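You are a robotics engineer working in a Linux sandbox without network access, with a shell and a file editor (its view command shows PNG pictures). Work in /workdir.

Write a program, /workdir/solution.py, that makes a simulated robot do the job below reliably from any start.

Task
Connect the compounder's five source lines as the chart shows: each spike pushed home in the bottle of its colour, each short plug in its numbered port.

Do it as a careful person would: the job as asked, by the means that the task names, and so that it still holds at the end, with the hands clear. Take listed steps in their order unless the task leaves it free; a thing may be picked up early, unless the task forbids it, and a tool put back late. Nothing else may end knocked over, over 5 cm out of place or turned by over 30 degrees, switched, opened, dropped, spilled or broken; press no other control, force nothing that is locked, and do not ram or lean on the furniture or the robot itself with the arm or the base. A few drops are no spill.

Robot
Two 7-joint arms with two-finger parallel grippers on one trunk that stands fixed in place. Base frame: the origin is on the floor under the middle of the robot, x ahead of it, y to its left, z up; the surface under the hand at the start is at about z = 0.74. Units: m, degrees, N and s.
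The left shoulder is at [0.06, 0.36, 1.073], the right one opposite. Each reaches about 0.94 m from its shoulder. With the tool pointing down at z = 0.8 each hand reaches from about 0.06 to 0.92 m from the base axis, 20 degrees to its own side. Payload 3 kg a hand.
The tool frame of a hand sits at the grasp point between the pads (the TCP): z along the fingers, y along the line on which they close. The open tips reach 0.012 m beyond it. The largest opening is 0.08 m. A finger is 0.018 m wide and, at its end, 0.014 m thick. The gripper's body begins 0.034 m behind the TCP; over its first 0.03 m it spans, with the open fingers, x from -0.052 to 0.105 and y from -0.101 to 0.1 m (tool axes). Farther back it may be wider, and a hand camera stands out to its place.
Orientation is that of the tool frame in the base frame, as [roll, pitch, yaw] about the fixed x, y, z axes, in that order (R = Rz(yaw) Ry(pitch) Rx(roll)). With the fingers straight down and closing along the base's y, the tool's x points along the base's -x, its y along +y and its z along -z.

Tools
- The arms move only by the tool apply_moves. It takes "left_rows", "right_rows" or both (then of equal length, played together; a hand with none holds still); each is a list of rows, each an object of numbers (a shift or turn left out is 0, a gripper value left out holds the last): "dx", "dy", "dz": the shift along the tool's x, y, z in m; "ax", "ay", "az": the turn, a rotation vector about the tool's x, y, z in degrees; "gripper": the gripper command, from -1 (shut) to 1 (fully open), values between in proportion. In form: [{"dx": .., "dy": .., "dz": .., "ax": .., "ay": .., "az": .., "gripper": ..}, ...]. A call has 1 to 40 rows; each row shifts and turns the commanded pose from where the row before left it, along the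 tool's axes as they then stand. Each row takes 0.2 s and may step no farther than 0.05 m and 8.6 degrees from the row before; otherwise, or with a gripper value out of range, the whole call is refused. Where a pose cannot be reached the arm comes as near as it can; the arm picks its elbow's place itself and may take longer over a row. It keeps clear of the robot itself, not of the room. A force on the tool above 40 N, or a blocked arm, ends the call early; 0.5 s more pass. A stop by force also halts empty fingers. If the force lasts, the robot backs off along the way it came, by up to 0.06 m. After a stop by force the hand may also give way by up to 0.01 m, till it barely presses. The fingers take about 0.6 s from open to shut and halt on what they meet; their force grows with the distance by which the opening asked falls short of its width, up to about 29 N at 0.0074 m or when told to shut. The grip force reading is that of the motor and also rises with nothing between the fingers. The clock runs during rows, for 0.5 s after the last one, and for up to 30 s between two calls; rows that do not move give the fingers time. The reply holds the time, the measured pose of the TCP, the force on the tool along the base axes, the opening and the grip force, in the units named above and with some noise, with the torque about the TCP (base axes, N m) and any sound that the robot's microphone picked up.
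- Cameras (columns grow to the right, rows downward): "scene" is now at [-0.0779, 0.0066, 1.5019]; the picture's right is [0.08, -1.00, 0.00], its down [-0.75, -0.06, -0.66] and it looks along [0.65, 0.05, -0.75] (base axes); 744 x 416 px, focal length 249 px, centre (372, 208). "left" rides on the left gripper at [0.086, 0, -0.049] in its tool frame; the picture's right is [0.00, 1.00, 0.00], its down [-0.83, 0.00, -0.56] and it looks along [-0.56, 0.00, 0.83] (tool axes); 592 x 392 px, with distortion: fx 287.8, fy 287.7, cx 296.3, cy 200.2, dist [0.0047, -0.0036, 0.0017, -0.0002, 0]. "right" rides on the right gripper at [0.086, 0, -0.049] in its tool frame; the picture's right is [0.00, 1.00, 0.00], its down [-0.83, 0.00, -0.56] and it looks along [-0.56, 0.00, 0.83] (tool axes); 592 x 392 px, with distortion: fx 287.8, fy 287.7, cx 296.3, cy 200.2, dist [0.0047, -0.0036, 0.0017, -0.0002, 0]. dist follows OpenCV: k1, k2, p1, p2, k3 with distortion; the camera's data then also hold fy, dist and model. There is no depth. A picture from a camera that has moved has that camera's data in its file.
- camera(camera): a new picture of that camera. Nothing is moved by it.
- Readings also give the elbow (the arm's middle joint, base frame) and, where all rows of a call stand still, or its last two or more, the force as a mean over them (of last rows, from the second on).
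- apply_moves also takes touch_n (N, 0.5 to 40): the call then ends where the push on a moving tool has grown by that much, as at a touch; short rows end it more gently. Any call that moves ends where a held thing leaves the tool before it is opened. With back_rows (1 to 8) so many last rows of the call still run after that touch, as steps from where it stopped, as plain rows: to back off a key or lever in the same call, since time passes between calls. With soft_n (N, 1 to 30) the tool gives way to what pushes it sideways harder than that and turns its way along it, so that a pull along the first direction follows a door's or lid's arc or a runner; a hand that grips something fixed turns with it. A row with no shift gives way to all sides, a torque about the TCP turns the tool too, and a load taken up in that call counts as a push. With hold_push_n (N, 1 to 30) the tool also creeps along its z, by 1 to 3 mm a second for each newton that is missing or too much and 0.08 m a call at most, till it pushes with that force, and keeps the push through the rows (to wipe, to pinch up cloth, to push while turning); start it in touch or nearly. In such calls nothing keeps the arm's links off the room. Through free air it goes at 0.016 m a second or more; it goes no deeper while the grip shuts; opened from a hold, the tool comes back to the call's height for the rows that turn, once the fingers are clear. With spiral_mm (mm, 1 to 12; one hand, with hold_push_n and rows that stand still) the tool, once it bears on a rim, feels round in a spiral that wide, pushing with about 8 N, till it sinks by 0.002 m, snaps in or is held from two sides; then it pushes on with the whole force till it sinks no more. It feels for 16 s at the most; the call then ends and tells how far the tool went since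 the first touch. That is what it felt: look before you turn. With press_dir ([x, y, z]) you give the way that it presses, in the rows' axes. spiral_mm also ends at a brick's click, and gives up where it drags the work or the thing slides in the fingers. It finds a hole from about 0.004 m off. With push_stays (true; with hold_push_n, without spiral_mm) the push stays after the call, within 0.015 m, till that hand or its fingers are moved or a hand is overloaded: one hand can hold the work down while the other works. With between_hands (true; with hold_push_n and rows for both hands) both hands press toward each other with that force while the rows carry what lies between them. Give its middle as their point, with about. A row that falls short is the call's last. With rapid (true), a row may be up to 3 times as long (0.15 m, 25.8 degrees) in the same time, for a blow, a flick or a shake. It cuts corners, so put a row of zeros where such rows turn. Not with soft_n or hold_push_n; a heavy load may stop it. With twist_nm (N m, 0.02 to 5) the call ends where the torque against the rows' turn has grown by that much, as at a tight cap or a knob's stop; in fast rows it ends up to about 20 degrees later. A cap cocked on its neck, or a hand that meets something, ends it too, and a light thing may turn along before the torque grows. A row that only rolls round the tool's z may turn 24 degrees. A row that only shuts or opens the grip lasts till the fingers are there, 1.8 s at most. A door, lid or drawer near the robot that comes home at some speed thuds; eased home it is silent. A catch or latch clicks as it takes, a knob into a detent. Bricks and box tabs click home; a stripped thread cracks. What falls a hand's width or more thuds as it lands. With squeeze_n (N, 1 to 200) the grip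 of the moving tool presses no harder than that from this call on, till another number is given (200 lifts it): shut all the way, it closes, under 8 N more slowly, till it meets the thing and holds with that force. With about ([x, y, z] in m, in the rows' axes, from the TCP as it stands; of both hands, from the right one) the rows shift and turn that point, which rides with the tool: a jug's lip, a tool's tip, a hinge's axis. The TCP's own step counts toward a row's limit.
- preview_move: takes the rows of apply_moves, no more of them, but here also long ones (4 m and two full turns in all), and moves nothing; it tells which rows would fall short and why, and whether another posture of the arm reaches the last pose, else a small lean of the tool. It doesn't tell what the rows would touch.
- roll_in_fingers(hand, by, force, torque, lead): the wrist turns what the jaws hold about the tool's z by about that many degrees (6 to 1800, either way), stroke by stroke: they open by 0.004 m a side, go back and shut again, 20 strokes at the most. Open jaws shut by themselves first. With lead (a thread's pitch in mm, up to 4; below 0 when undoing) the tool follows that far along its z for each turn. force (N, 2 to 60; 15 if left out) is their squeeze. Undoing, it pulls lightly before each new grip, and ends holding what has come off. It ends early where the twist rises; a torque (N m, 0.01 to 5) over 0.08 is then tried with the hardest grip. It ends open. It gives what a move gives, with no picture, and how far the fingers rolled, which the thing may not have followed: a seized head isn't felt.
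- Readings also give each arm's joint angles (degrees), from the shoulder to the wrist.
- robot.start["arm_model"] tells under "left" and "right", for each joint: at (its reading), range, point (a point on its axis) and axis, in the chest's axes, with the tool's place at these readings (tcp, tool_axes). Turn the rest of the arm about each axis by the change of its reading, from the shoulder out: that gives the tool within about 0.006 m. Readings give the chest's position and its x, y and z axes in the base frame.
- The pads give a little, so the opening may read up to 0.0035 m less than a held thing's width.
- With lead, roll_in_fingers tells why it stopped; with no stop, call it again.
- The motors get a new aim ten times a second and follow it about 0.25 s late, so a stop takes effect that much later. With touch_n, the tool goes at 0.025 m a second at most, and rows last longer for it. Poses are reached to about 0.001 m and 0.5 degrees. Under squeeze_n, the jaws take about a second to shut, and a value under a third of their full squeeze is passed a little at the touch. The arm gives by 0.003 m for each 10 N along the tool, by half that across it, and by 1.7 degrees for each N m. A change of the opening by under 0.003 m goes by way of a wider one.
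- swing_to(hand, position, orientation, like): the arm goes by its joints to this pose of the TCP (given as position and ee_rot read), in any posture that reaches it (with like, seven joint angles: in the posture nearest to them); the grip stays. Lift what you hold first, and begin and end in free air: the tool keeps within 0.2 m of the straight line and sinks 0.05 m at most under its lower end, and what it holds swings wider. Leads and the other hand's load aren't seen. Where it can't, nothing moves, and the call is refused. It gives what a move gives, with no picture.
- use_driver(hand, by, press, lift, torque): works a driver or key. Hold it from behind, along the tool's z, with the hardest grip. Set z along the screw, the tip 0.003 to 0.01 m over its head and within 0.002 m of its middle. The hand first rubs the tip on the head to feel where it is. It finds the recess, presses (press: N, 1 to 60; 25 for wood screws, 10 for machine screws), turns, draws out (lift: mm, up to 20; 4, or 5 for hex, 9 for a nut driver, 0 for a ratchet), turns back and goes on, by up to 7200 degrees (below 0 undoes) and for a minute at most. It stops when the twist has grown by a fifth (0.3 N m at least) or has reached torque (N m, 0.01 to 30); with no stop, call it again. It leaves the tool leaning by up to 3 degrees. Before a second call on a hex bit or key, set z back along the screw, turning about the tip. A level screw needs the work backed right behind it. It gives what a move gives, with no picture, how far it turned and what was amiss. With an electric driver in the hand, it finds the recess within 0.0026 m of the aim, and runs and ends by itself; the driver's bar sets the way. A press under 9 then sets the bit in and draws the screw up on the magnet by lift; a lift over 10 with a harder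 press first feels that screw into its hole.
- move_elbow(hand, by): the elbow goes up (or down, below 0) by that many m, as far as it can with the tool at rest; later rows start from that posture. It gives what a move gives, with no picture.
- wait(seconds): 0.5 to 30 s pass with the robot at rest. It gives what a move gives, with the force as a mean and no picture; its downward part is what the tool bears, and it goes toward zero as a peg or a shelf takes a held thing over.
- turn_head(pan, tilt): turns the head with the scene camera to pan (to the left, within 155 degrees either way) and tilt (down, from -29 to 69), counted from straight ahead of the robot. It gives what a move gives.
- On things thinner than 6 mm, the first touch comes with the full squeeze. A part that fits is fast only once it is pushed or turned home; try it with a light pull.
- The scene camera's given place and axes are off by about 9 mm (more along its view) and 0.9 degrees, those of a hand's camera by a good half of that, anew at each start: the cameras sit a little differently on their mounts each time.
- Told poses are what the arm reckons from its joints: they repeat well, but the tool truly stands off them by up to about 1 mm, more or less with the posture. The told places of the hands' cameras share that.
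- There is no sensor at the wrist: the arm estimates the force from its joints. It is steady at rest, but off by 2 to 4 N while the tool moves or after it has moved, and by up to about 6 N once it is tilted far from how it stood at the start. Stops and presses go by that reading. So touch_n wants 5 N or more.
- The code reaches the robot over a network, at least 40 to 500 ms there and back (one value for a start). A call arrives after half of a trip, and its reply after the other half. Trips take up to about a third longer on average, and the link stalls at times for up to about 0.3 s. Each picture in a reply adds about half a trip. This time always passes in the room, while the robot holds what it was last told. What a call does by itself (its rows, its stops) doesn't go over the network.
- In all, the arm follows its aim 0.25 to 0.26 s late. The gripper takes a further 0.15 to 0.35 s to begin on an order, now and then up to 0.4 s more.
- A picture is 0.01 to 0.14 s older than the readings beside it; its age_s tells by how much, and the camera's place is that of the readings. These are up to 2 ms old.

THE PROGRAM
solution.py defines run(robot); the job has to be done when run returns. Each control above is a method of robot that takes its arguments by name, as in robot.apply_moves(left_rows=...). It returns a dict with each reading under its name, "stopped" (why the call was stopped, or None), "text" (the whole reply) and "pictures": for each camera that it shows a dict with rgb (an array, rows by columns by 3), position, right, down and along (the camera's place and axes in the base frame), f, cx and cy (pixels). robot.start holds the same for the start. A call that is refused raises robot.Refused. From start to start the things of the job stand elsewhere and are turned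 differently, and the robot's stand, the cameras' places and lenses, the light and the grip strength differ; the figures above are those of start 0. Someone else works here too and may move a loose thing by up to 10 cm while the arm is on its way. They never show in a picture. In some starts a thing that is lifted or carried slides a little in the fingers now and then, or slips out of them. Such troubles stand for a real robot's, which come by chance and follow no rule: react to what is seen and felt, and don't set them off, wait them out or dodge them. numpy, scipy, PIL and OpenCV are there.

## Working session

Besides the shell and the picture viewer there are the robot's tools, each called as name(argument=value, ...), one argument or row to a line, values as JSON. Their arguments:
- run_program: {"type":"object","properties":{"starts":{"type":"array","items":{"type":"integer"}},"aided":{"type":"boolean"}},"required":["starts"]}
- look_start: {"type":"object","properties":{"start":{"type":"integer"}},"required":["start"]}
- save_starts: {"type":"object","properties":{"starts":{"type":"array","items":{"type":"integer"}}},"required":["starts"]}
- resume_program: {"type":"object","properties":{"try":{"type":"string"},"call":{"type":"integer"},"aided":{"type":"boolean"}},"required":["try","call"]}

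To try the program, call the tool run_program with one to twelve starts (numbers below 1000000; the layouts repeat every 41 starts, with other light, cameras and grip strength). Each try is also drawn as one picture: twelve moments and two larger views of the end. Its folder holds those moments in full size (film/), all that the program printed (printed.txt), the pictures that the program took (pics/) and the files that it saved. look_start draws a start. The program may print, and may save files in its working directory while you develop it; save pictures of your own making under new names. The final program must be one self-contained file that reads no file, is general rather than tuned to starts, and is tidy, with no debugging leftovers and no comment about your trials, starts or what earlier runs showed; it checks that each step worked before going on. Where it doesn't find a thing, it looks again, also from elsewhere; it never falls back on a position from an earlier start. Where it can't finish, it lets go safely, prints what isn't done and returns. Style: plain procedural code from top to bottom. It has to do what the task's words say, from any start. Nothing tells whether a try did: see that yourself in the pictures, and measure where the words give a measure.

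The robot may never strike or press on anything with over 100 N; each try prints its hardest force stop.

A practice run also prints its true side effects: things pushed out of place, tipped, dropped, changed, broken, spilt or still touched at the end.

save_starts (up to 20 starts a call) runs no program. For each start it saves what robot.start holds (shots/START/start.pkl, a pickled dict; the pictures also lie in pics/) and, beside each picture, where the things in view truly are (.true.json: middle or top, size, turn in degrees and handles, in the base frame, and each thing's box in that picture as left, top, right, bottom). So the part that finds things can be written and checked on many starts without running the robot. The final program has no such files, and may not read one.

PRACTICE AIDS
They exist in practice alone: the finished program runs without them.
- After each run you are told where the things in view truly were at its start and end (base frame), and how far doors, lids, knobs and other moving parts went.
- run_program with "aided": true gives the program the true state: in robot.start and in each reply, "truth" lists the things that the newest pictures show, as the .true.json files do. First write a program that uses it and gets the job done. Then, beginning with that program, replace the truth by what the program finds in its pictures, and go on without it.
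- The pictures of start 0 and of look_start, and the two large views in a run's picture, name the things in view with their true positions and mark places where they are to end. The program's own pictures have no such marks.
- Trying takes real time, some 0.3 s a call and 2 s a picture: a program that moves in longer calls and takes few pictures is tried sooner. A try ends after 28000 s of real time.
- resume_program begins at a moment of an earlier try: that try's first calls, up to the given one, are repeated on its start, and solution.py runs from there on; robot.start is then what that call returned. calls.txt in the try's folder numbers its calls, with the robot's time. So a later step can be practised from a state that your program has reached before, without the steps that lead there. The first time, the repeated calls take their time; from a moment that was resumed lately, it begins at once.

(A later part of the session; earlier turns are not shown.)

View /workdir/v/a.png

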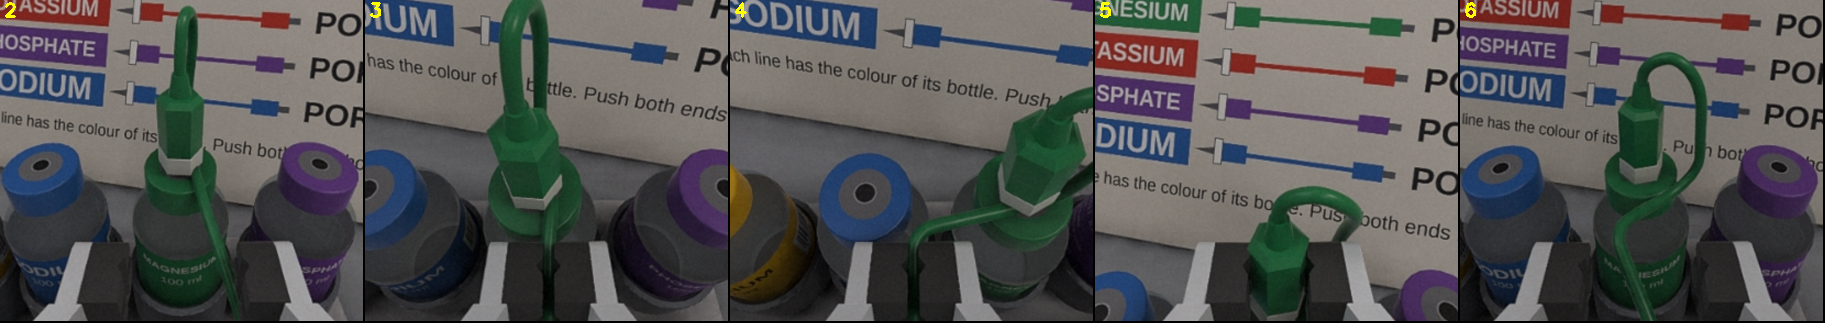

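```bash
cd /workdir; wc -l src/*.py; cat src/a_base.py src/b_arm.py
```

```text
  152 src/a_base.py
  234 src/b_arm.py
  320 src/c_unit.py
  228 src/d_map.py
  341 src/e_plan.py
  323 src/f_work.py
  149 src/z_main.py
 1747 total
"""Connect the compounder's five source lines as its chart shows.

The program finds the compounder, reads the chart and the bottle caps, and
calibrates both hand cameras on the ports. It seats all plugs first, laying
each spike end out on the free table, and then seats the spikes.
"""
import warnings
from contextlib import suppress

import cv2
import numpy as np
from scipy import ndimage
from scipy.optimize import least_squares
from scipy.sparse.csgraph import dijkstra, minimum_spanning_tree
from scipy.spatial import cKDTree
from scipy.spatial.distance import cdist
from scipy.spatial.transform import Rotation

HANDS = ("left", "right")
OTHER = {"left": "right", "right": "left"}
SIDE = {"left": 1, "right": -1}
UP = np.array([0.0, 0.0, 1.0])
TABLE = 0.74
FINGERTIP = 0.012           # how far the tips reach beyond the TCP
BACK = 0.78                 # from this x on stand the leaning charts
BOX_DROP = 0.042            # how far the box on a hand's body is from the TCP, away from the camera

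# Heights of the TCP.
GRASP_Z = TABLE + FINGERTIP + 0.002
LOOK_Z = TABLE + 0.125      # for the last look before a grasp
HOVER_Z = TABLE + 0.22      # clears the bottles
TRAVEL_Z = TABLE + 0.32     # clears everything on the table
CARRY_Z = TABLE + 0.48      # a line that is held by its plug hangs free
PORT_VIEW = 0.06            # how far above a port's height the hand stops to look at it

# Joint angles, about, of an arm in front of the compounder with its fingers level and down.
LEVEL_POSTURE = np.array([60.0, 60.0, -40.0, 95.0, -125.0, 43.0, 0.0])
DOWN_POSTURE = np.array([20.0, 0.0, 10.0, 120.0, 0.0, 50.0, 30.0])

# The compounder, measured from the middle of its front face.
PITCH = 0.057
PORT_Z = TABLE + 0.031
HOUSING_Z = TABLE + 0.062
CAP_Z = TABLE + 0.126
BOTTLE_DEPTH = 0.124
HOUSING_DEPTH = 0.09
UNIT_DEPTH = 0.16
UNIT_HALF_WIDTH = 0.15
SLOTS = np.arange(2, -3, -1) * PITCH        # ports and bottles, from left to right
PRINT_CELL = 0.00075        # of the view of the housing's top

# The lines. A connector's place is the middle of its coloured body.
LINE = 0.5
BODY = 0.027
CHAMFER = 0.0015            # of the body's edges
BROW = {"plug": 0.0055, "spike": 0.005}     # how far the edge of the body's front face is from its axis
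CAP_TO_BODY = 0.0227        # from a cap's lower rim up to the coloured body of a spike that is home
FLANK = 0.0225              # how long the shaded side of a spike's body looks
AXIS_Z = {"plug": TABLE + 0.0065, "spike": TABLE + 0.0075}
WIDTH = {"plug": 0.015, "spike": 0.017}
TIP = {"plug": 0.0215, "spike": 0.0395}     # how far the pin's tip is ahead of the place
HOME = {"plug": 0.0124, "spike": 0.019}     # how far the place is from the face or the cap when home
GRIP_BACK = {"plug": 0.003, "spike": 0.0}   # how far behind the place the fingers hold it
HELD_WIDTH = {"plug": (0.0095, 0.0165), "spike": (0.0115, 0.0185), "cable": (0.001, 0.009), "line": (0.001, 0.05)}
PUSH = {"plug": 18.0, "spike": 22.0}
HUES = {"red": 30.0, "yellow": 75.0, "green": 162.0, "blue": 247.0, "purple": 310.0}

# The map of the table: rows run along x, columns along y.
CELL = 0.002
MAP_ORIGIN = np.array([0.1, -0.9])
MAP_SHAPE = (500, 900)

state = {}


class Setback(Exception):
    """A step did not work out; the caller tidies up and tries again."""


# ---------------------------------------------------------------- geometry

def toward(yaw):
    """Level unit vector(s) for heading(s) in degrees."""
    angle = np.radians(yaw)
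    return np.stack([np.cos(angle), np.sin(angle), np.zeros_like(angle)], -1)


def bearing(vector):
    return np.degrees(np.arctan2(vector[..., 1], vector[..., 0]))


def at_height(point, z):
    return np.asarray(point) * [1.0, 1.0, 0.0] + np.asarray(z)[..., None] * UP


def level_distance(first, second):
    return np.linalg.norm((first - second)[..., :2], axis=-1)


def angle_between(first, second):
    return np.abs((first - second + 180.0) % 360.0 - 180.0)


def tool(yaw, tilt=0.0):
    """Tool axes with the fingers down, leaning by tilt toward yaw, and the camera trailing."""
    angles = np.stack(np.broadcast_arrays(yaw, 180.0 - np.asarray(tilt)), -1)
    return Rotation.from_euler("ZY", angles, degrees=True).as_matrix()


def level_tool(yaw):
    """Tool axes with the fingers level toward yaw and the camera on top."""
    return tool(yaw + 180.0, -90.0)


def in_base(frame, ahead, left, z):
    """Point(s) so far ahead and to the left of a frame on the table, which is (x, y, yaw)."""
    x, y, yaw = frame
    cos, sin = np.cos(np.radians(yaw)), np.sin(np.radians(yaw))
    return np.stack(np.broadcast_arrays(x + ahead * cos - left * sin, y + ahead * sin + left * cos, z), -1)


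def in_frame(frame, points):
    """How far points lie ahead and to the left of a frame on the table."""
    x, y, yaw = frame
    cos, sin = np.cos(np.radians(yaw)), np.sin(np.radians(yaw))
    dx, dy = points[..., 0] - x, points[..., 1] - y
    return dx * cos + dy * sin, dy * cos - dx * sin


def frames(points, yaws):
    """A column of frames, to be used with a row of offsets or points."""
    return points[:, :1], points[:, 1:2], yaws[:, None]


def on_unit(depth, side, z):
    """Point(s) so far behind the compounder's face and to the left of its middle."""
    return in_base(state["unit"], depth, side, z)


def gap_to_unit(points):
    depth, side = in_frame(state["unit"], points)
    return np.hypot(np.maximum(np.abs(depth - UNIT_DEPTH / 2) - UNIT_DEPTH / 2, 0.0),
                    np.maximum(np.abs(side) - UNIT_HALF_WIDTH, 0.0))


def port_of(colour, before=0.0):
    return on_unit(-before, SLOTS[state["chart"].index(colour)], PORT_Z)


def cap_of(colour):
    return on_unit(BOTTLE_DEPTH, SLOTS[state["bottles"].index(colour)], CAP_Z)


# ---------------------------------------------------------------- arm model

def forward(hand, angles):
    """TCP, tool axes, joint points and joint axes for each row of joint angles."""
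    model = state["model"][hand]
    turn = np.tile(state["chest_axes"], (len(angles), 1, 1))
    shift = np.tile(state["chest"], (len(angles), 1))
    points, axes = [], []
    for i in range(7):
        axis, point = np.array(model["axis"][i]), np.array(model["point"][i])
        points.append(turn @ point + shift)
        axes.append(turn @ axis)
        joint = Rotation.from_rotvec(np.outer(angles[:, i] - model["at"][i], axis), degrees=True).as_matrix()
        shift = shift + np.einsum("nij,nj->ni", turn, point - joint @ point)
        turn = turn @ joint
    return (turn @ np.array(model["tcp"]) + shift, turn @ np.array(model["tool_axes"]).T,
            np.stack(points, 1), np.stack(axes, 1))


def inverse(hand, position, orientation, seeds):
    """Joint angles near each seed, and their room to the joint limits (below 0: no solution)."""
    low, high = np.array(state["model"][hand]["range"]).T
    angles = np.clip(np.atleast_2d(seeds).astype(float), low, high)
    for _ in range(25):
        tcp, axes, points, joint_axes = forward(hand, angles)
        twist = Rotation.from_matrix(orientation @ axes.transpose(0, 2, 1)).as_rotvec()
        error = np.hstack([position - tcp, 0.3 * twist])
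        jacobian = np.concatenate([np.cross(joint_axes, tcp[:, None] - points), 0.3 * joint_axes], 2)
        damped = jacobian.transpose(0, 2, 1) @ jacobian + 1e-4 * np.eye(6)
        change = (jacobian @ np.linalg.solve(damped, error[..., None]))[..., 0]
        change *= np.minimum(1.0, 0.4 / (np.abs(change).max(1, keepdims=True) + 1e-9))
        angles = np.clip(angles + np.degrees(change), low, high)
    solved = (np.linalg.norm(error, axis=1) < 5e-4) & (points[:, 3, 2] > TABLE + 0.28)
    return angles, np.where(solved, np.minimum(angles - low, high - angles).min(1), -1.0)


def shoulder(hand):
    return state["chest"] + [0.06, 0.36 * SIDE[hand], 0.0]


def shoulder_bearing(hand, position):
    return bearing(position - shoulder(hand))


def wrist_turn(hand, position, yaw):
    """Reading of the last joint, about, for a hand that points down with this heading."""
    turn = SIDE[hand] * (yaw - shoulder_bearing(hand, position))
    return (turn + 225.0) % 360.0 - 225.0


def downward_posture(hand, positions, yaws, tilt=0.0):
    """Elbow-up joint angles for downward poses, and their room to the joint limits."""
    positions = np.atleast_2d(positions)
    yaws = np.broadcast_to(yaws, len(positions))
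    seeds = np.tile([0.0, 20.0, 0.0, 100.0, 0.0, 55.0, 0.0], (len(positions), 1))
    seeds[:, 0] = -SIDE[hand] * shoulder_bearing(hand, positions)
    seeds[:, 6] = wrist_turn(hand, positions, yaws)
    return inverse(hand, positions, tool(yaws, tilt), seeds)


def within_reach(hand, positions, yaws, spare=0.0, spare_turn=0.0):
    """Whether a hand that points down reaches poses with ease, clear of the other arm, and with so much to spare."""
    stretch = np.hypot(level_distance(positions, shoulder(hand)) - 0.088, positions[..., 2] + 0.207 - shoulder(hand)[2])
    return ((np.abs(stretch - 0.494) < 0.222 - spare)
            & (level_distance(positions, shoulder(OTHER[hand])) > 0.26 + spare)
            & (np.abs(wrist_turn(hand, positions, yaws) + 45.0) < 154.0 - spare_turn))


# ---------------------------------------------------------------- moving

def listen(reply):
    state["sounds"] += [line for line in reply.get("text", "").splitlines() if line.startswith("heard")]


def keep(reply):
    """Note a reply's readings and sounds."""
    state["reading"] = reply
    listen(reply)
    return reply


def heard(word, since):
    return any(word in line for line in state["sounds"][since:])


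def pose(hand):
    reading = state["reading"]
    return (np.array(reading[hand + "_position"]),
            Rotation.from_euler("xyz", reading[hand + "_ee_rot"], degrees=True).as_matrix())


def heading(hand):
    """The way in which a connector points that a downward hand holds."""
    return bearing(pose(hand)[1][:, 1]) - 90.0


def opening(hand):
    return state["reading"][hand + "_opening"]


def joints(hand):
    return np.array(state["reading"][hand + "_joint angles"])


def send(hand, rows, **options):
    return keep(state["robot"].apply_moves(**{hand + "_rows": rows}, **options))


def gripper_value(width):
    return float(np.clip(width / 0.04 - 1.0, -1.0, 1.0))


def grip(hand, width):
    """Open or close the fingers. True if nothing stopped the hand."""
    return not send(hand, [{"gripper": gripper_value(width)}])["stopped"]


def follow(hand, positions, orientations, width=None, **options):
    """Go through these poses, a row each. True if nothing stopped the hand."""
    position, orientation = pose(hand)
    rows = []
    for next_position, next_orientation in zip(positions, orientations):
        shift = orientation.T @ (next_position - position)
        turn = Rotation.from_matrix(orientation.T @ next_orientation).as_rotvec(degrees=True)
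        rows.append(dict(zip(("dx", "dy", "dz", "ax", "ay", "az"), map(float, (*shift, *turn)))))
        position, orientation = next_position, next_orientation
    if width is not None:
        rows[0]["gripper"] = gripper_value(width)
    return not any(send(hand, rows[i:i + 40], **options)["stopped"] for i in range(0, len(rows), 40))


def slide(hand, goal, orientation=None, step=0.02, width=None, **options):
    """Go straight to a pose by the shortest turn. True if nothing stopped the hand."""
    position, now = pose(hand)
    turn = np.zeros(3) if orientation is None else Rotation.from_matrix(now.T @ orientation).as_rotvec()
    count = int(max(np.linalg.norm(goal - position) / step, np.degrees(np.linalg.norm(turn)) / 7.0)) + 1
    shares = np.arange(1, count + 1)[:, None] / count
    return follow(hand, position + shares * (goal - position),
                  now @ Rotation.from_rotvec(shares * turn).as_matrix(), width, **options)


def check_arrival(hand, unstopped, goal, tolerance=0.012):
    if not unstopped:
        raise Setback(f"the {hand} hand was stopped on its way")
    if np.linalg.norm(pose(hand)[0] - goal) > tolerance:
        raise Setback(f"the {hand} hand fell short of its goal")


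def move(hand, goal, orientation=None, step=0.02, width=None):
    check_arrival(hand, slide(hand, goal, orientation, step, width), goal)


def travel(hand, points, yaws, tilt=0.0, step=0.045, ramp=1, width=None):
    """Take a downward hand through points with these headings, turning the way that the wrist has room for.

    The speed builds up and dies down over ramp rows, which keeps a hanging line from swinging.
    """
    position, now = pose(hand)
    yaw_now = heading(hand)
    tilt_now = np.degrees(np.arctan2(now[:, 2] @ toward(yaw_now), -now[2, 2]))
    roll = Rotation.from_matrix(tool(yaw_now, tilt_now).T @ now).as_rotvec()
    path = np.vstack([position, points])
    expected = (SIDE[hand] * np.diff(np.r_[joints(hand)[6], wrist_turn(hand, path[1:], yaws)])
                + np.diff(shoulder_bearing(hand, path)))
    swings = expected + (np.diff(np.r_[yaw_now, yaws]) - expected + 180.0) % 360.0 - 180.0
    lean = np.hypot(tilt - tilt_now, np.degrees(np.linalg.norm(roll))) / len(swings)
    rows = np.maximum(np.linalg.norm(np.diff(path, axis=0), axis=1) / step, np.hypot(swings, lean) / 7.0) + 1e-6
    count = int(rows.sum()) + 1
    shares = np.cumsum(np.convolve(np.ones(count), np.ones(ramp))) / (count * ramp)
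    marks = np.r_[0.0, np.cumsum(rows)] / rows.sum()
    x, y, z, swing, share = (np.interp(shares, marks, values) for values in
                             (*path.T, np.r_[0.0, np.cumsum(swings)], np.linspace(0.0, 1.0, len(path))))
    orientations = (tool(yaw_now + swing, tilt_now + share * (tilt - tilt_now))
                    @ Rotation.from_rotvec(np.outer(1.0 - share, roll)).as_matrix())
    check_arrival(hand, follow(hand, np.stack([x, y, z], 1), orientations, width), path[-1])


def fly(hand, goal, yaw, **options):
    travel(hand, goal[None], np.array([yaw]), **options)


def rise(hand, z, step=0.04):
    """Go straight up to a height, as far as the arm reaches."""
    position = pose(hand)[0]
    if position[2] < z - 0.005:
        slide(hand, at_height(position, z), step=step)


def change_posture(hand, goal, orientation, angles, stages=1):
    """Swing the arm to a pose in the given posture; more stages keep the TCP nearer the straight line."""
    start, start_angles = pose(hand)[0], joints(hand)
    for share in np.arange(1, stages + 1) / stages:
        position = start + share * (goal - start)
        like = start_angles + share * (angles - start_angles)
        axes = orientation if share == 1 else forward(hand, like[None])[1][0]
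        like = inverse(hand, position, axes, like)[0][0]
        with warnings.catch_warnings():
            warnings.simplefilter("ignore")         # a level hand is a gimbal lock of these angles
            euler = Rotation.from_matrix(axes).as_euler("xyz", degrees=True)
        reply = keep(state["robot"].swing_to(hand=hand, position=position.tolist(),
                                             orientation=euler.tolist(), like=like.tolist()))
        check_arrival(hand, not reply["stopped"], position)


def elbow_drift(hand):
    """How far the upper arm has rolled; it wanders as the rows go by."""
    return abs(joints(hand)[2])


def lift_elbow(hand, stages=2):
    """Bring the elbow back above a hand that points down, if it has wandered and the robot's body leaves room."""
    if elbow_drift(hand) > 30.0:
        position, yaw = pose(hand)[0], heading(hand)
        with suppress(state["robot"].Refused):
            change_posture(hand, position, tool(yaw), downward_posture(hand, position, yaw)[0][0], stages)


def park(hand):
    """Put a hand out of the way at its own side."""
    place = np.array([0.44, 0.74 * SIDE[hand], TRAVEL_Z + 0.04])
    if np.linalg.norm(pose(hand)[0] - place) > 0.02:
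        rise(hand, TRAVEL_Z)
        fly(hand, place, 30.0 * SIDE[hand])
    lift_elbow(hand, stages=1)


def use(hand):
    """Go on with this hand: park the other, and take the compounder to be where this one measured it."""
    park(OTHER[hand])
    if elbow_drift(hand) > 60.0:
        park(hand)
    state["hand"] = hand
    state["unit"] = state["units"].get(hand, state["unit"])
```

```bash
cd /workdir; cat src/c_unit.py
```

```text
# ---------------------------------------------------------------- pictures

def take(camera):
    """A new picture, with its colours balanced on its greys."""
    reply = state["robot"].camera(camera=camera)
    listen(reply)
    return balanced(dict(reply["pictures"][camera], camera=camera))


def balanced(shot):
    image = np.asarray(shot["rgb"], np.float32)
    pixels = image[::4, ::4].reshape(-1, 3)
    pixels = pixels[pixels.mean(1) > 40.0]
    grey = np.median(pixels, 0)
    for _ in range(2):
        scaled = pixels / grey
        tint = np.ptp(scaled, axis=1) / scaled.mean(1)
        grey = np.median(pixels[tint <= np.median(tint)], 0)
    return dict(shot, image=image / grey)


def camera_pose(shot, mount=None):
    """Place and axes (right, down, along as columns) of the camera, corrected for how it sits on its mount."""
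    mount = state["mount"][shot["camera"]] if mount is None else mount
    axes = np.array([shot["right"], shot["down"], shot["along"]]).T
    return np.array(shot["position"]) + axes @ mount[:3], axes @ Rotation.from_rotvec(mount[3:]).as_matrix()


def project(shot, points, mount=None):
    """Pixels (column, row) of points in the base frame."""
    place, axes = camera_pose(shot, mount)
    local = (points - place) @ axes
    depth = np.maximum(local[..., 2], 1e-3)
    x, y = np.clip(local[..., 0] / depth, -3.0, 3.0), np.clip(local[..., 1] / depth, -3.0, 3.0)
    k1, k2, p1, p2, k3 = shot.get("dist", [0.0] * 5)
    r2 = np.minimum(x * x + y * y, 2.0)
    gain = 1.0 + r2 * (k1 + r2 * (k2 + r2 * k3))
    return np.stack([shot["f"] * (x * gain + 2 * p1 * x * y + p2 * (r2 + 2 * x * x)) + shot["cx"],
                     shot.get("fy", shot["f"]) * (y * gain + p1 * (r2 + 2 * y * y) + 2 * p2 * x * y) + shot["cy"]], -1)


def sample(image, pixels, outside=0.0):
    """Values of an image at an array of pixels (rows by columns by 2)."""
    return cv2.remap(image, pixels.astype(np.float32), None, cv2.INTER_LINEAR,
                     borderMode=cv2.BORDER_CONSTANT, borderValue=(outside,) * 4)


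def chroma(image):
    """Strength and hue (degrees) of the colour of each pixel."""
    red, green, blue = np.moveaxis(image, -1, 0)
    light = image.mean(-1) + 0.15
    a, b = (red - green) * 0.866 / light, ((red + green) / 2 - blue) / light
    return np.hypot(a, b), np.degrees(np.arctan2(b, a))


def colour_maps(image, narrower_than=None):
    """For each colour of the lines, how strongly each pixel has it; on request only in narrow things."""
    strength, hue = chroma(image)
    if narrower_than:
        strength = cv2.morphologyEx(strength, cv2.MORPH_TOPHAT, np.ones((narrower_than,) * 2, np.uint8))
    nearest = np.argmin([angle_between(hue, own) for own in HUES.values()], 0)
    return {colour: np.where(nearest == i, strength, 0.0).astype(np.float32) for i, colour in enumerate(HUES)}


# ---------------------------------------------------------------- compounder and chart

def search_unit(shot, xs, ys, yaws):
    """The pose on this grid where a picture looks most like the compounder, and how much."""
    light = np.log(cv2.GaussianBlur(shot["image"].mean(2), (0, 0), 0.8) + 0.05)
    strength = cv2.GaussianBlur(chroma(shot["image"])[0], (0, 0), 1.5)
    gaps = np.array([-2.45, -1.5, -0.5, 0.5, 1.5, 2.45]) * PITCH
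    x, y = (grid.reshape(-1, 1) for grid in np.meshgrid(xs, ys))
    best = (-np.inf, None)
    for yaw in yaws:
        def at(image, depth, side, z):
            return sample(image, project(shot, in_base((x, y, yaw), depth, side, z)), -1.0)
        face = np.maximum(at(light, 0.0, gaps, PORT_Z - 0.016), at(light, 0.0, gaps, PORT_Z + 0.016))
        dark = face.mean(1)
        top = at(light, 0.014, gaps, HOUSING_Z) - face
        table = at(light, -0.02, gaps, TABLE) - face
        ends = at(light, 0.0, np.array([-1.0, 1.0]) * (UNIT_HALF_WIDTH + 0.03), PORT_Z - 0.016).min(1) - dark
        rings = (at(light, 0.0, SLOTS + 0.006, PORT_Z) + at(light, 0.0, SLOTS - 0.006, PORT_Z)).mean(1) / 2 - dark
        bottles = np.minimum(at(strength, BOTTLE_DEPTH - 0.014, SLOTS, CAP_Z - 0.006), 0.5).mean(1)
        score = (np.minimum(top, 1.5).mean(1) + np.minimum(top.min(1), 1.0) + np.minimum(table, 1.0).mean(1)
                 + np.minimum(ends, 0.7) + 2.0 * np.minimum(rings, 1.0) + 2.0 * bottles)
        i = score.argmax()
        if score[i] > best[0]:
            best = (score[i], np.array([x[i, 0], y[i, 0], yaw]))
    return best


def find_ports(shot, search):
    """Pixels of the ports whose bright rings show within search of their places, by their number in the row."""
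    cell, rim = 0.00025, 0.0115

    def grid(half):
        steps = np.arange(-round(half / cell), round(half / cell) + 1) * cell
        return np.meshgrid(steps, steps)
    radius = np.hypot(*grid(rim))
    ring = cv2.GaussianBlur(((radius > 0.0027) & (radius < 0.01)).astype(np.float32), (0, 0), 2.5)
    across, up = grid(rim + search)
    found = {}
    for number, side in enumerate(SLOTS):
        patch = sample(shot["image"].mean(2), project(shot, on_unit(0.0, side + across, PORT_Z + up)))
        match = cv2.matchTemplate(patch, ring, cv2.TM_CCOEFF_NORMED)
        _, score, _, (i, j) = cv2.minMaxLoc(match)
        if score > 0.75 and 0 < min(i, j) and max(i, j) < len(match) - 1:
            found[number] = project(shot, on_unit(0.0, side + i * cell - search, PORT_Z + j * cell - search))
    return found


def colour_at(shot, colour, points):
    """How strongly a picture shows a colour at an array of points (rows by columns by 3)."""
    return colour_maps(sample(shot["image"], project(shot, points)))[colour]


def shows_seated(shot, colour, kind):
    """Whether a picture from the front shows a connector's body where it is when home."""
    if kind == "plug":
        axis = port_of(colour, np.array([0.003, 0.005, 0.007]))
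    else:
        axis = cap_of(colour) + np.array([[0.013], [0.017], [0.021]]) * UP
    across = np.array([[-0.005], [0.0], [0.005]]) * toward(state["unit"][2] + 90.0)
    return colour_at(shot, colour, axis[:, None] + across).mean() > 0.12


def shows_face(shot):
    """Whether a picture shows the compounder's face where it is thought to be, by a port or a seated plug."""
    plugs = [end for end in state["seated"] if end[1] == "plug"]
    return bool(find_ports(shot, 0.004)) or any(shows_seated(shot, *end) for end in plugs)


def depth_in_hand(shot, colour, kind):
    """How far beyond the TCP a held connector's axis lies, by the front edge of its body; it may have slid."""
    position, orientation = pose(shot["camera"])
    depth, across = np.meshgrid(np.arange(0.0, 0.02, 0.00025), [-0.002, 0.0, 0.002])
    edge = np.broadcast_arrays(CHAMFER - GRIP_BACK[kind] - BODY / 2, across, depth - BROW[kind])
    strength = colour_at(shot, colour, position + np.stack(edge, -1) @ orientation.T).mean(0)
    if strength.max() < 0.06:
        raise Setback(f"the {colour} {kind} does not show in the fingers")
    stretches = ndimage.label(strength > 0.3 * strength.max())[0]
    return depth[0, (stretches == stretches[strength.argmax()]).argmax()]


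def pivot_in_hand(shot, colour, depth):
    """By how many degrees a held spike's tip has swung toward the hand, by where its body's shaded side ends."""
    position, orientation = pose(shot["camera"])
    pivots, across = np.meshgrid(np.arange(-25.0, 45.0, 0.5), np.linspace(-0.002, 0.002, 5))
    along, deeper, _ = np.moveaxis(FLANK * toward(pivots), -1, 0)
    edge = np.stack([CHAMFER - BODY / 2 + along, across, depth - BROW["spike"] + deeper], -1)
    image = sample(shot["image"], project(shot, position + edge @ orientation.T))
    brightening = ndimage.gaussian_filter1d(np.log(image.max(2).mean(0) + 0.02), 3.0, order=1)
    strength = colour_maps(image)[colour].min(0)
    on_body = ndimage.minimum_filter1d(strength, 9) > 0.5 * np.median(strength)
    return pivots[0, (brightening * on_body).argmax()]


def spike_tip_depth(hand, colour):
    """How far beyond the TCP the tip of a held spike lies, if that is still fit to be pushed in."""
    shot = take(hand)
    depth = depth_in_hand(shot, colour, "spike")
    pivot = pivot_in_hand(shot, colour, depth)
    if not -22.0 < pivot < 11.0:
        raise Setback(f"the {colour} spike has turned in the fingers")
    return depth - (TIP["spike"] - BODY / 2) * np.sin(np.radians(max(pivot, 0.0)))


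def flange_gap(shot, colour):
    """How far a spike's flange is above its cap, by the lower rims of the spike's body and of the cap."""
    cap = cap_of(colour)
    front = toward(bearing(camera_pose(shot)[0] - cap) + np.linspace(-45.0, 45.0, 15))[:, None]
    rims = []
    for radius, lowest, highest in ((0.008, 0.004, 0.018), (0.014, -0.019, -0.009)):
        heights = np.arange(lowest, highest, 0.00025)
        strength = colour_at(shot, colour, cap + radius * front + heights[:, None] * UP)
        rims.append(heights[np.median(ndimage.gaussian_filter1d(strength, 3.0, order=1), 0).argmax()])
    return rims[0] - rims[1] - CAP_TO_BODY


def look_at(hand, target, distance, yaw, tilt, width=None):
    """Point a hand's camera at a target from that distance and take a picture."""
    offset, along = state["lens"][hand]
    fly(hand, target - tool(yaw, tilt) @ (distance * along + offset), yaw, tilt=tilt, width=width)
    return take(hand)


def read_chart(shot):
    """Colours of the chart's rows from the top down, which is from port 1 on; None if they aren't clear."""
    cell = 0.002
    x, y, _ = on_unit(0.22, 0.0, 0.0)
    side, z = np.meshgrid(np.arange(0.3, -0.3, -cell), np.arange(TABLE + 0.4, TABLE + 0.04, -cell))
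    maps = colour_maps(sample(shot["image"], project(shot, in_base((x, y, 0.0), 0.0, side, z))))
    labels = {}
    for colour, strength in maps.items():
        block = cv2.GaussianBlur(cv2.blur(np.clip(strength - 0.1, 0.0, 0.3), (55, 13)), (0, 0), 1.5)
        if block.max() < 0.07:
            return None
        labels[colour] = np.array(np.unravel_index(block.argmax(), block.shape)) * cell
    order = sorted(labels, key=lambda colour: labels[colour][0])
    down, across = np.diff([labels[colour] for colour in order], axis=0).T
    stacked = down.min() > 0.6 * down.max() > 0.008 and np.abs(across).max() < 0.03
    return order if stacked else None


def find_unit_and_chart():
    """Roughly place the compounder and read the chart, with the head or else with a hand's camera."""
    def views():
        yield take("scene")
        for pan in (0.0, 12.0, -12.0):
            keep(state["robot"].turn_head(pan=pan, tilt=45.0))
            yield take("scene")
        for hand in HANDS:
            yield look_at(hand, np.array([0.75, 0.05 * SIDE[hand], CAP_Z]), 0.45, 0.0, 20.0)
            park(hand)
    for shot in views():
        score, state["unit"] = search_unit(shot, np.arange(0.4, 0.85, 0.006), np.arange(-0.35, 0.35, 0.006),
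                                           np.arange(-32.0, 33.0, 4.0))
        chart = read_chart(shot) if score > 4.3 else None
        if chart:
            return chart
    raise Setback("the compounder and its chart were not found")


def place_unit(shot):
    """Update the compounder's rough pose from a hand's picture. False if it doesn't show there."""
    unit = state["unit"]
    for span, steps, angle in ((0.1, 67, 6.0), (0.004, 9, 1.5)):
        shifts = np.linspace(-span, span, steps)
        score, unit = search_unit(shot, unit[0] + shifts, unit[1] + shifts, unit[2] + np.linspace(-angle, angle, 7))
    if score > 4.0:
        state["unit"] = unit
    return score > 4.0


def fit_mount(hand, sightings):
    """Fit a camera's mount and the compounder's pose to pictures of the ports; gives the misfit in pixels."""
    def misfit(values):
        errors = [project(shot, in_base(values[6:], 0.0, SLOTS[list(pixels)], PORT_Z), values[:6])
                  - list(pixels.values()) for shot, pixels in sightings if pixels]
        return np.concatenate([np.vstack(errors).ravel(), values[:3] / 0.015, values[3:6] / 0.025])
    fit = least_squares(misfit, np.r_[state["mount"][hand], state["unit"]], loss="soft_l1",
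                        x_scale=[0.001] * 8 + [0.1])
    state["mount"][hand], state["unit"] = fit.x[:6], fit.x[6:]
    return np.sqrt(np.mean(fit.fun ** 2))


def calibrate(hand):
    """Find how a hand's camera sits, and exactly where the compounder is. Gives the pictures taken."""
    use(hand)
    sightings = []
    views = [(0.0, 5.0, 0.28, 0.0), (-40.0, 10.0, 0.21, 0.0), (0.0, 24.0, 0.18, 0.0), (40.0, 10.0, 0.21, 0.0),
             (0.0, 24.0, 0.2, 0.08), (-25.0, 10.0, 0.24, 0.0), (25.0, 10.0, 0.24, 0.0), (0.0, 15.0, 0.22, 0.0)]
    for turn, tilt, distance, aim_above in views:
        shot = look_at(hand, on_unit(0.0, 0.0, PORT_Z + aim_above), distance, state["unit"][2] + turn, tilt)
        pixels = find_ports(shot, 0.018) if sightings or place_unit(shot) else {}
        if len(pixels) >= 3:
            sightings.append((shot, pixels))
            fit_mount(hand, sightings)
        if len(sightings) >= 5:
            sightings = [(shot, find_ports(shot, 0.004)) for shot, _ in sightings]
            if sum(len(pixels) for _, pixels in sightings) >= 15 and fit_mount(hand, sightings) < 1.0:
                state["units"][hand] = state["unit"]
                state["print"][hand] = housing_print(sightings[0][0], state["unit"], 0.0)
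                return [shot for shot, _ in sightings]
    raise Setback(f"the {hand} camera could not be calibrated on the ports")


def housing_print(shot, unit, margin, cell=PRINT_CELL):
    """The dark print on the housing's top, and a margin round it, as seen from above if the compounder stands so."""
    depth, side = ((np.arange(round((span + 2 * margin) / cell)) + 0.5) * cell - margin for span in (0.075, 0.282))
    patch = sample(shot["image"], project(shot, in_base(unit, depth[:, None] + 0.0045, side - 0.141, HOUSING_Z)))
    light = cv2.GaussianBlur(patch.max(2), (0, 0), 0.001 / cell)
    paper = cv2.morphologyEx(light, cv2.MORPH_CLOSE, np.ones((round(0.014 / cell) * 2 + 1,) * 2, np.uint8))
    ink = np.clip(1.0 - light / (paper + 0.01) - 0.1, 0.0, 0.5)
    return np.where((paper > 0.9) & (chroma(patch)[0] < 0.15), ink, 0.0).astype(np.float32)


def match_housing(shot, unit, margin, turns, cell):
    """How well the housing's print fits a picture at best, and the pose near unit at which it does."""
    scale = PRINT_CELL / cell
    known = cv2.resize(state["print"][shot["camera"]], None, fx=scale, fy=scale, interpolation=cv2.INTER_AREA)
    best = (0.0, unit)
    for turn in turns:
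        turned = unit + [0.0, 0.0, turn]
        patch = housing_print(shot, turned, margin, cell)
        patch[::8, ::8] += 0.02         # keeps the score low where there is no print at all
        _, score, _, (i, j) = cv2.minMaxLoc(cv2.matchTemplate(patch, known, cv2.TM_CCOEFF_NORMED))
        if score > best[0]:
            best = (score, in_base(turned, j * cell - margin, i * cell - margin, turned[2]))
    return best


def find_housing(shot):
    """The compounder's pose by the print on its top; None if a picture doesn't show all of that."""
    fine = (0.006, np.linspace(-2.0, 2.0, 9), PRINT_CELL)
    score, unit = match_housing(shot, state["unit"], *fine)
    if score < 0.75:
        rough = match_housing(shot, state["unit"], 0.12, np.arange(-30.0, 31.0, 2.5), 0.003)[1]
        score, unit = max((score, unit), match_housing(shot, rough, *fine), key=lambda match: match[0])
    corners = project(shot, in_base(unit, *np.meshgrid([0.01, 0.07], SLOTS[[0, -1]]), HOUSING_Z))
    return unit if score > 0.55 and np.all((corners > 0) & (corners < shot["image"].shape[1::-1])) else None


def front_view(hand, distance=0.3, turn=0.0):
    """A picture that shows the ports, the housing's top and the caps."""
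    return look_at(hand, on_unit(0.07, 0.0, HOUSING_Z + 0.02), distance, state["unit"][2] + turn, 10.0)


def read_bottles(shots):
    """Colours of the bottles from left to right, by their caps and labels."""
    side = SLOTS[:, None] + np.tile([-0.006, 0.0, 0.006], 2)
    points = on_unit(BOTTLE_DEPTH - np.repeat([0.013, 0.021], 3), side, CAP_Z - np.repeat([0.005, 0.04], 3))
    votes = sum(np.array([strength.sum(1) for strength in colour_maps(sample(shot["image"], project(shot, points)))
                         .values()]) for shot in shots)
    bottles = [list(HUES)[i] for i in votes.argmax(0)]
    if len(set(bottles)) < len(HUES):
        raise Setback("the bottles' colours could not be told apart")
    return bottles
```

```bash
cd /workdir; cat src/d_map.py
```

```text
# ---------------------------------------------------------------- map of the table

def new_map():
    x, y = np.meshgrid(np.arange(MAP_SHAPE[0]), np.arange(MAP_SHAPE[1]), indexing="ij")
    state.update(
        cells=np.stack([MAP_ORIGIN[0] + x * CELL, MAP_ORIGIN[1] + y * CELL, np.full(MAP_SHAPE, TABLE + 0.003)], -1),
        coloured={colour: np.zeros(MAP_SHAPE, bool) for colour in HUES},
        marked=np.ones(MAP_SHAPE, bool),        # anything but bare table, and all that has not been seen
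        tall=np.full(MAP_SHAPE, np.nan),        # 1 where all views agree on a dark thing as high as a hand's body
        on_table=np.ones(MAP_SHAPE, bool), shots=[], lines={})


def on_map(layer, points):
    """Values of a map layer at points; the map's border stands for all beyond it."""
    cells = np.clip(np.rint((points[..., :2] - MAP_ORIGIN) / CELL).astype(int), 0, np.subtract(MAP_SHAPE, 1))
    return layer[cells[..., 0], cells[..., 1]]


def distance_to(mask):
    return cv2.distanceTransform((~mask).astype(np.uint8), cv2.DIST_L2, cv2.DIST_MASK_5) * CELL


def broad(mask, cells):
    """The parts of a mask that are at least so many cells wide."""
    return cv2.morphologyEx(mask.astype(np.uint8), cv2.MORPH_OPEN, np.ones((cells, cells), np.uint8)) > 0


def table_in_view(hand, shot):
    """1 for the pixels that may show the table, 0 for those of the fingers and the compounder."""
    free = np.zeros(shot["image"].shape[:2], np.float32)
    free[3:-3, 3:-3] = 1.0
    position, orientation = pose(hand)
    gap = opening(hand) / 2 - 0.004
    tips = np.array([[0.011, side, FINGERTIP + 0.002] for side in (-gap, gap)])
    (first, row), (last, _) = project(shot, position + tips @ orientation.T).astype(int)
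    free[row:, :first] = free[row:, last:] = 0.0
    for depths, half_width, top in (((-0.001, HOUSING_DEPTH), UNIT_HALF_WIDTH, HOUSING_Z),
                                    ((HOUSING_DEPTH, UNIT_DEPTH - 0.01), UNIT_HALF_WIDTH - 0.01, CAP_Z + 0.003)):
        corners = on_unit(*np.meshgrid(depths, [-half_width, half_width], [TABLE, top])).reshape(-1, 3)
        cv2.fillConvexPoly(free, cv2.convexHull(np.rint(project(shot, corners)).astype(np.int32)), 0.0)
    return free


def absorb(hand, shot):
    """Enter what the picture that a hand has just taken shows of the table into the map."""
    def in_view(points):
        pixels, offsets = project(shot, points), points - camera_pose(shot)[0]
        steep = np.hypot(offsets[..., 0], offsets[..., 1]) < -1.4 * offsets[..., 2]
        return pixels, steep & (sample(table_in_view(hand, shot), pixels) > 0.99)
    pixels, seen = in_view(state["cells"])
    smooth = cv2.GaussianBlur(shot["image"], (0, 0), 0.7)
    for colour, strength in colour_maps(sample(smooth, pixels), narrower_than=15).items():
        coloured = strength > np.maximum(0.12, 0.45 * cv2.dilate(strength, np.ones((5, 5), np.uint8)))
        state["coloured"][colour][seen] = coloured[seen]
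    light = np.log(cv2.GaussianBlur(shot["image"].mean(2), (0, 0), 1.4) + 0.05)
    marked = (np.hypot(*np.gradient(light)) > 0.04) | (chroma(cv2.blur(smooth, (3, 3)))[0] > 0.09)
    state["marked"][seen] = (sample(marked.astype(np.float32), pixels) > 0.5)[seen]
    state["shots"] = [dict(shot, margin=distance_to(~seen))] + state["shots"][:11]
    pixels, seen = in_view(state["cells"] + 0.055 * UP)
    dark = cv2.erode(sample(smooth.max(2), pixels, 1.0), np.ones((3, 3), np.uint8)) < 0.58
    state["tall"][seen] = np.fmin(state["tall"], dark)[seen]


def find_table_edge():
    """Fit the table's near edge to the first marks on the way from the free table to the robot."""
    x, y = state["cells"][..., 0], state["cells"][..., 1]
    columns = np.abs(y[0]) < 0.4
    edge = np.where(state["marked"] & (x < 0.36), x, 0.0).max(0)[columns]
    fit = least_squares(lambda line: line[0] + line[1] * y[0, columns] - edge, [np.median(edge), 0.0],
                        loss="cauchy", f_scale=0.004)
    state["on_table"] = x > fit.x[0] + fit.x[1] * y + 0.012


def follow_cable(points):
    """Distance along a cable for each of its points, and the middles of the gaps in it."""
    distances = cdist(points, points)
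    links = minimum_spanning_tree(distances).toarray()
    graph = np.where(distances < 0.0065, distances, links)
    end = dijkstra(graph, directed=False, indices=0).argmax()
    first, second = np.nonzero(links > 0.003)
    return dijkstra(graph, directed=False, indices=end), (points[first] + points[second]) / 2


def fit_connector(shot, colour, near):
    """Kind, place and heading of a connector that lies near a point of a picture, or None."""
    cell, half = 0.0005, 0.05
    steps = np.arange(-half, half, cell)
    dx, dy = np.meshgrid(steps, steps)
    origin = at_height(near, AXIS_Z["spike"])
    patch = sample(shot["image"], project(shot, origin + np.stack([dx, dy, 0.0 * dx], -1)))
    strength = cv2.GaussianBlur(colour_maps(patch)[colour], (0, 0), 1.2)
    strength = np.minimum(strength, 0.8 * np.percentile(strength[80:120, 80:120], 75))

    def values(image, poses, ahead, left):
        points = in_base(frames(poses, poses[:, 2]), ahead.ravel(), left.ravel(), 0.0)
        return sample(image, (points[..., :2] + half) / cell)
    ahead, left = np.meshgrid(np.arange(-0.028, 0.021, 0.001), np.arange(-0.012, 0.0121, 0.001))
    half_width = np.select([ahead > BODY / 2, ahead > -BODY / 2, ahead > -BODY / 2 - 0.008], [-1.0, 0.008, 0.0035], 0.002)
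    template = cv2.GaussianBlur(np.clip((half_width - np.abs(left)) / 0.001 + 0.5, 0.0, 1.0), (0, 0), 0.8).ravel()
    template = (template - template.mean()) / np.linalg.norm(template - template.mean())
    best = np.zeros(3)
    for shift, turn, turns in ((0.005, 172.5, 24), (0.002, 9.0, 7), (0.0007, 3.0, 7)):
        shifts = np.linspace(-shift, shift, 5)
        poses = best + np.stack(np.meshgrid(shifts, shifts, np.linspace(-turn, turn, turns)), -1).reshape(-1, 3)
        found = values(strength, poses, ahead, left)
        found -= found.mean(1, keepdims=True)
        scores = found @ template / (np.linalg.norm(found, axis=1) + 1e-6)
        best = poses[scores.argmax()]
    if scores.max() < 0.85:
        return None

    def brightness(aheads, lefts):
        return values(patch.min(2), best[None], *np.meshgrid(aheads, lefts)).reshape(len(lefts), -1)
    flange = np.median(brightness([0.0165, 0.018, 0.0195], np.linspace(-0.007, 0.007, 29)), 0)
    pin = brightness(np.linspace(0.026, 0.034, 5), np.linspace(-0.004, 0.004, 17)).max(0)
    table = brightness([0.02, 0.025, 0.03, 0.035], [-0.013, 0.013])
    white = (np.median(flange) + np.median(pin)) / 2 / np.median(table)
    return "spike" if white > 1.11 else "plug", origin + [best[0], best[1], 0.0], best[2]


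def make_out_ends(colour, line):
    """Note where a line is thick, and the connectors that can be made out there."""
    bulk = cv2.GaussianBlur(line["mask"].astype(np.float32), (0, 0), 2.7)[line["mask"]]
    while bulk.max() > 0.62 and len(line["thick"]) < 4:
        near = line["points"][bulk.argmax()]
        bulk[level_distance(line["points"], near) < 0.019] = 0.0
        line["thick"].append(near)
        shot = next((shot for shot in state["shots"] if on_map(shot["margin"], near) > 0.03), None)
        connector = shot and fit_connector(shot, colour, near)
        if connector:
            line["ends"].setdefault(connector[0], connector[1:])


def trace(colour):
    """The thin thing of a colour on the map that is most like a line, or None.

    Of a line that hangs from its bottle, only a short piece may lie on the table.
    """
    mask, anchor = state["coloured"][colour] & state["on_table"], anchor_of(colour)
    if anchor is not None:
        mask &= np.linalg.norm(state["cells"] - anchor, axis=2) < LINE
    hidden = (gap_to_unit(state["cells"]) < 0.012) & (anchor is None)
    bridged = distance_to(mask) < np.select([hidden, state["marked"]], [0.07, 0.022], 0.008)
    groups = cv2.connectedComponents(bridged.astype(np.uint8))[1]
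    shortest = 0.04 if (colour, "spike") in state["seated"] else 0.12
    lines = []
    for group, size in enumerate(np.bincount(groups[mask])):
        cells = mask & (groups == group) if 2.0 * shortest / CELL < size < 2200 else None
        if cells is not None and state["cells"][cells][:, 0].min() < BACK + 0.04:
            along, gaps = follow_cable(state["cells"][cells])
            if along.max() > max(shortest, size * CELL ** 2 / 0.02):
                lines.append(dict(mask=cells, points=state["cells"][cells], along=along, gaps=gaps, thick=[], ends={}))
                make_out_ends(colour, lines[-1])
    return max(lines, key=lambda line: line["along"].max() + 0.15 * bool(line["ends"]), default=None)


def reach_of(line, exact=False):
    """The cells in which a line, its shadow or the white part of its spike may leave marks."""
    cells = distance_to(line["mask"]) < 0.015
    known = line["ends"].values() if exact else []
    for place, yaw in known:
        ahead, left = in_frame((*place[:2], yaw), state["cells"])
        cells |= np.hypot(ahead - np.clip(ahead, 0.0, TIP["spike"]), left) < 0.02
    for near in line["thick"]:
        if all(level_distance(place, near) > 0.02 for place, _ in known):
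            cells |= level_distance(state["cells"], near) < 0.05
    return cells


def read_map():
    """Trace the lines on the map; all other marks are obstacles."""
    state["lines"] = {colour: line for colour in HUES if (line := trace(colour))}
    obstacles = state["marked"] & state["on_table"]
    for line in state["lines"].values():
        obstacles &= ~reach_of(line, exact=True)
    state["edge_room"] = distance_to(~state["on_table"])
    tall = broad((state["tall"] == 1.0) & (state["edge_room"] > 0.05) & (gap_to_unit(state["cells"]) > 0.07), 9)
    obstacles = broad(obstacles, 2) | tall
    depth, side = in_frame(state["unit"], state["cells"])
    obstacles[(depth > -0.016) & (depth < UNIT_DEPTH + 0.016) & (np.abs(side) < UNIT_HALF_WIDTH + 0.016)] = False
    obstacles |= np.logical_or.accumulate(obstacles & (state["cells"][..., 0] > BACK), 0)
    obstacles |= (depth > 0.0) & (depth < HOUSING_DEPTH) & (np.abs(side) < UNIT_HALF_WIDTH)
    obstacles |= np.hypot(depth - BOTTLE_DEPTH, side - np.clip(side, SLOTS[-1], SLOTS[0])) < PITCH / 2
    state["room"], state["tall_room"] = distance_to(obstacles), distance_to(tall)


def forget(colour):
    """Take a line off the map, as it is about to move."""
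    line = state["lines"].pop(colour, None)
    if line:
        state["marked"] &= ~reach_of(line)
        state["coloured"][colour] &= ~reach_of(line)


def survey(hand, target):
    """Look down on a part of the table and bring the map up to date."""
    offset, along = state["lens"][hand]
    tilts = np.arange(-30.0, 16.0, 5.0)
    places = target - tool(0.0, tilts) @ (0.4 * along + offset)
    if level_distance(target, shoulder(hand)) > 0.72:
        hand = "left" if target[1] > 0.0 else "right"
    usable = downward_posture(hand, places, 0.0, tilts)[1] > 10.0
    use(hand)
    rise(hand, HOVER_Z)
    absorb(hand, look_at(hand, target, 0.4, 0.0, tilts[usable.argmax()], width=0.08))
    read_map()


def survey_round(colour):
    """Fill in the map round a line's connectors, where the fingers have hidden it so far."""
    line = state["lines"][colour]
    x, y, _ = np.mean(line["thick"] or line["points"], 0)
    for ahead in (0.0, 0.08):
        survey(HANDS[int(y < 0.0)], np.array([min(x + ahead, 0.88), y, TABLE]))


def survey_side(hand):
    """Look at the table beside the compounder and in front of it, on a hand's own side."""
    middle = state["unit"][1]
    survey(hand, np.array([0.68, middle + 0.31 * SIDE[hand], TABLE]))
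    survey(hand, np.array([0.38, middle + 0.22 * SIDE[hand], TABLE]))


def survey_table():
    for hand in sorted(HANDS, key=lambda hand: hand != state["hand"]):
        survey_side(hand)
```

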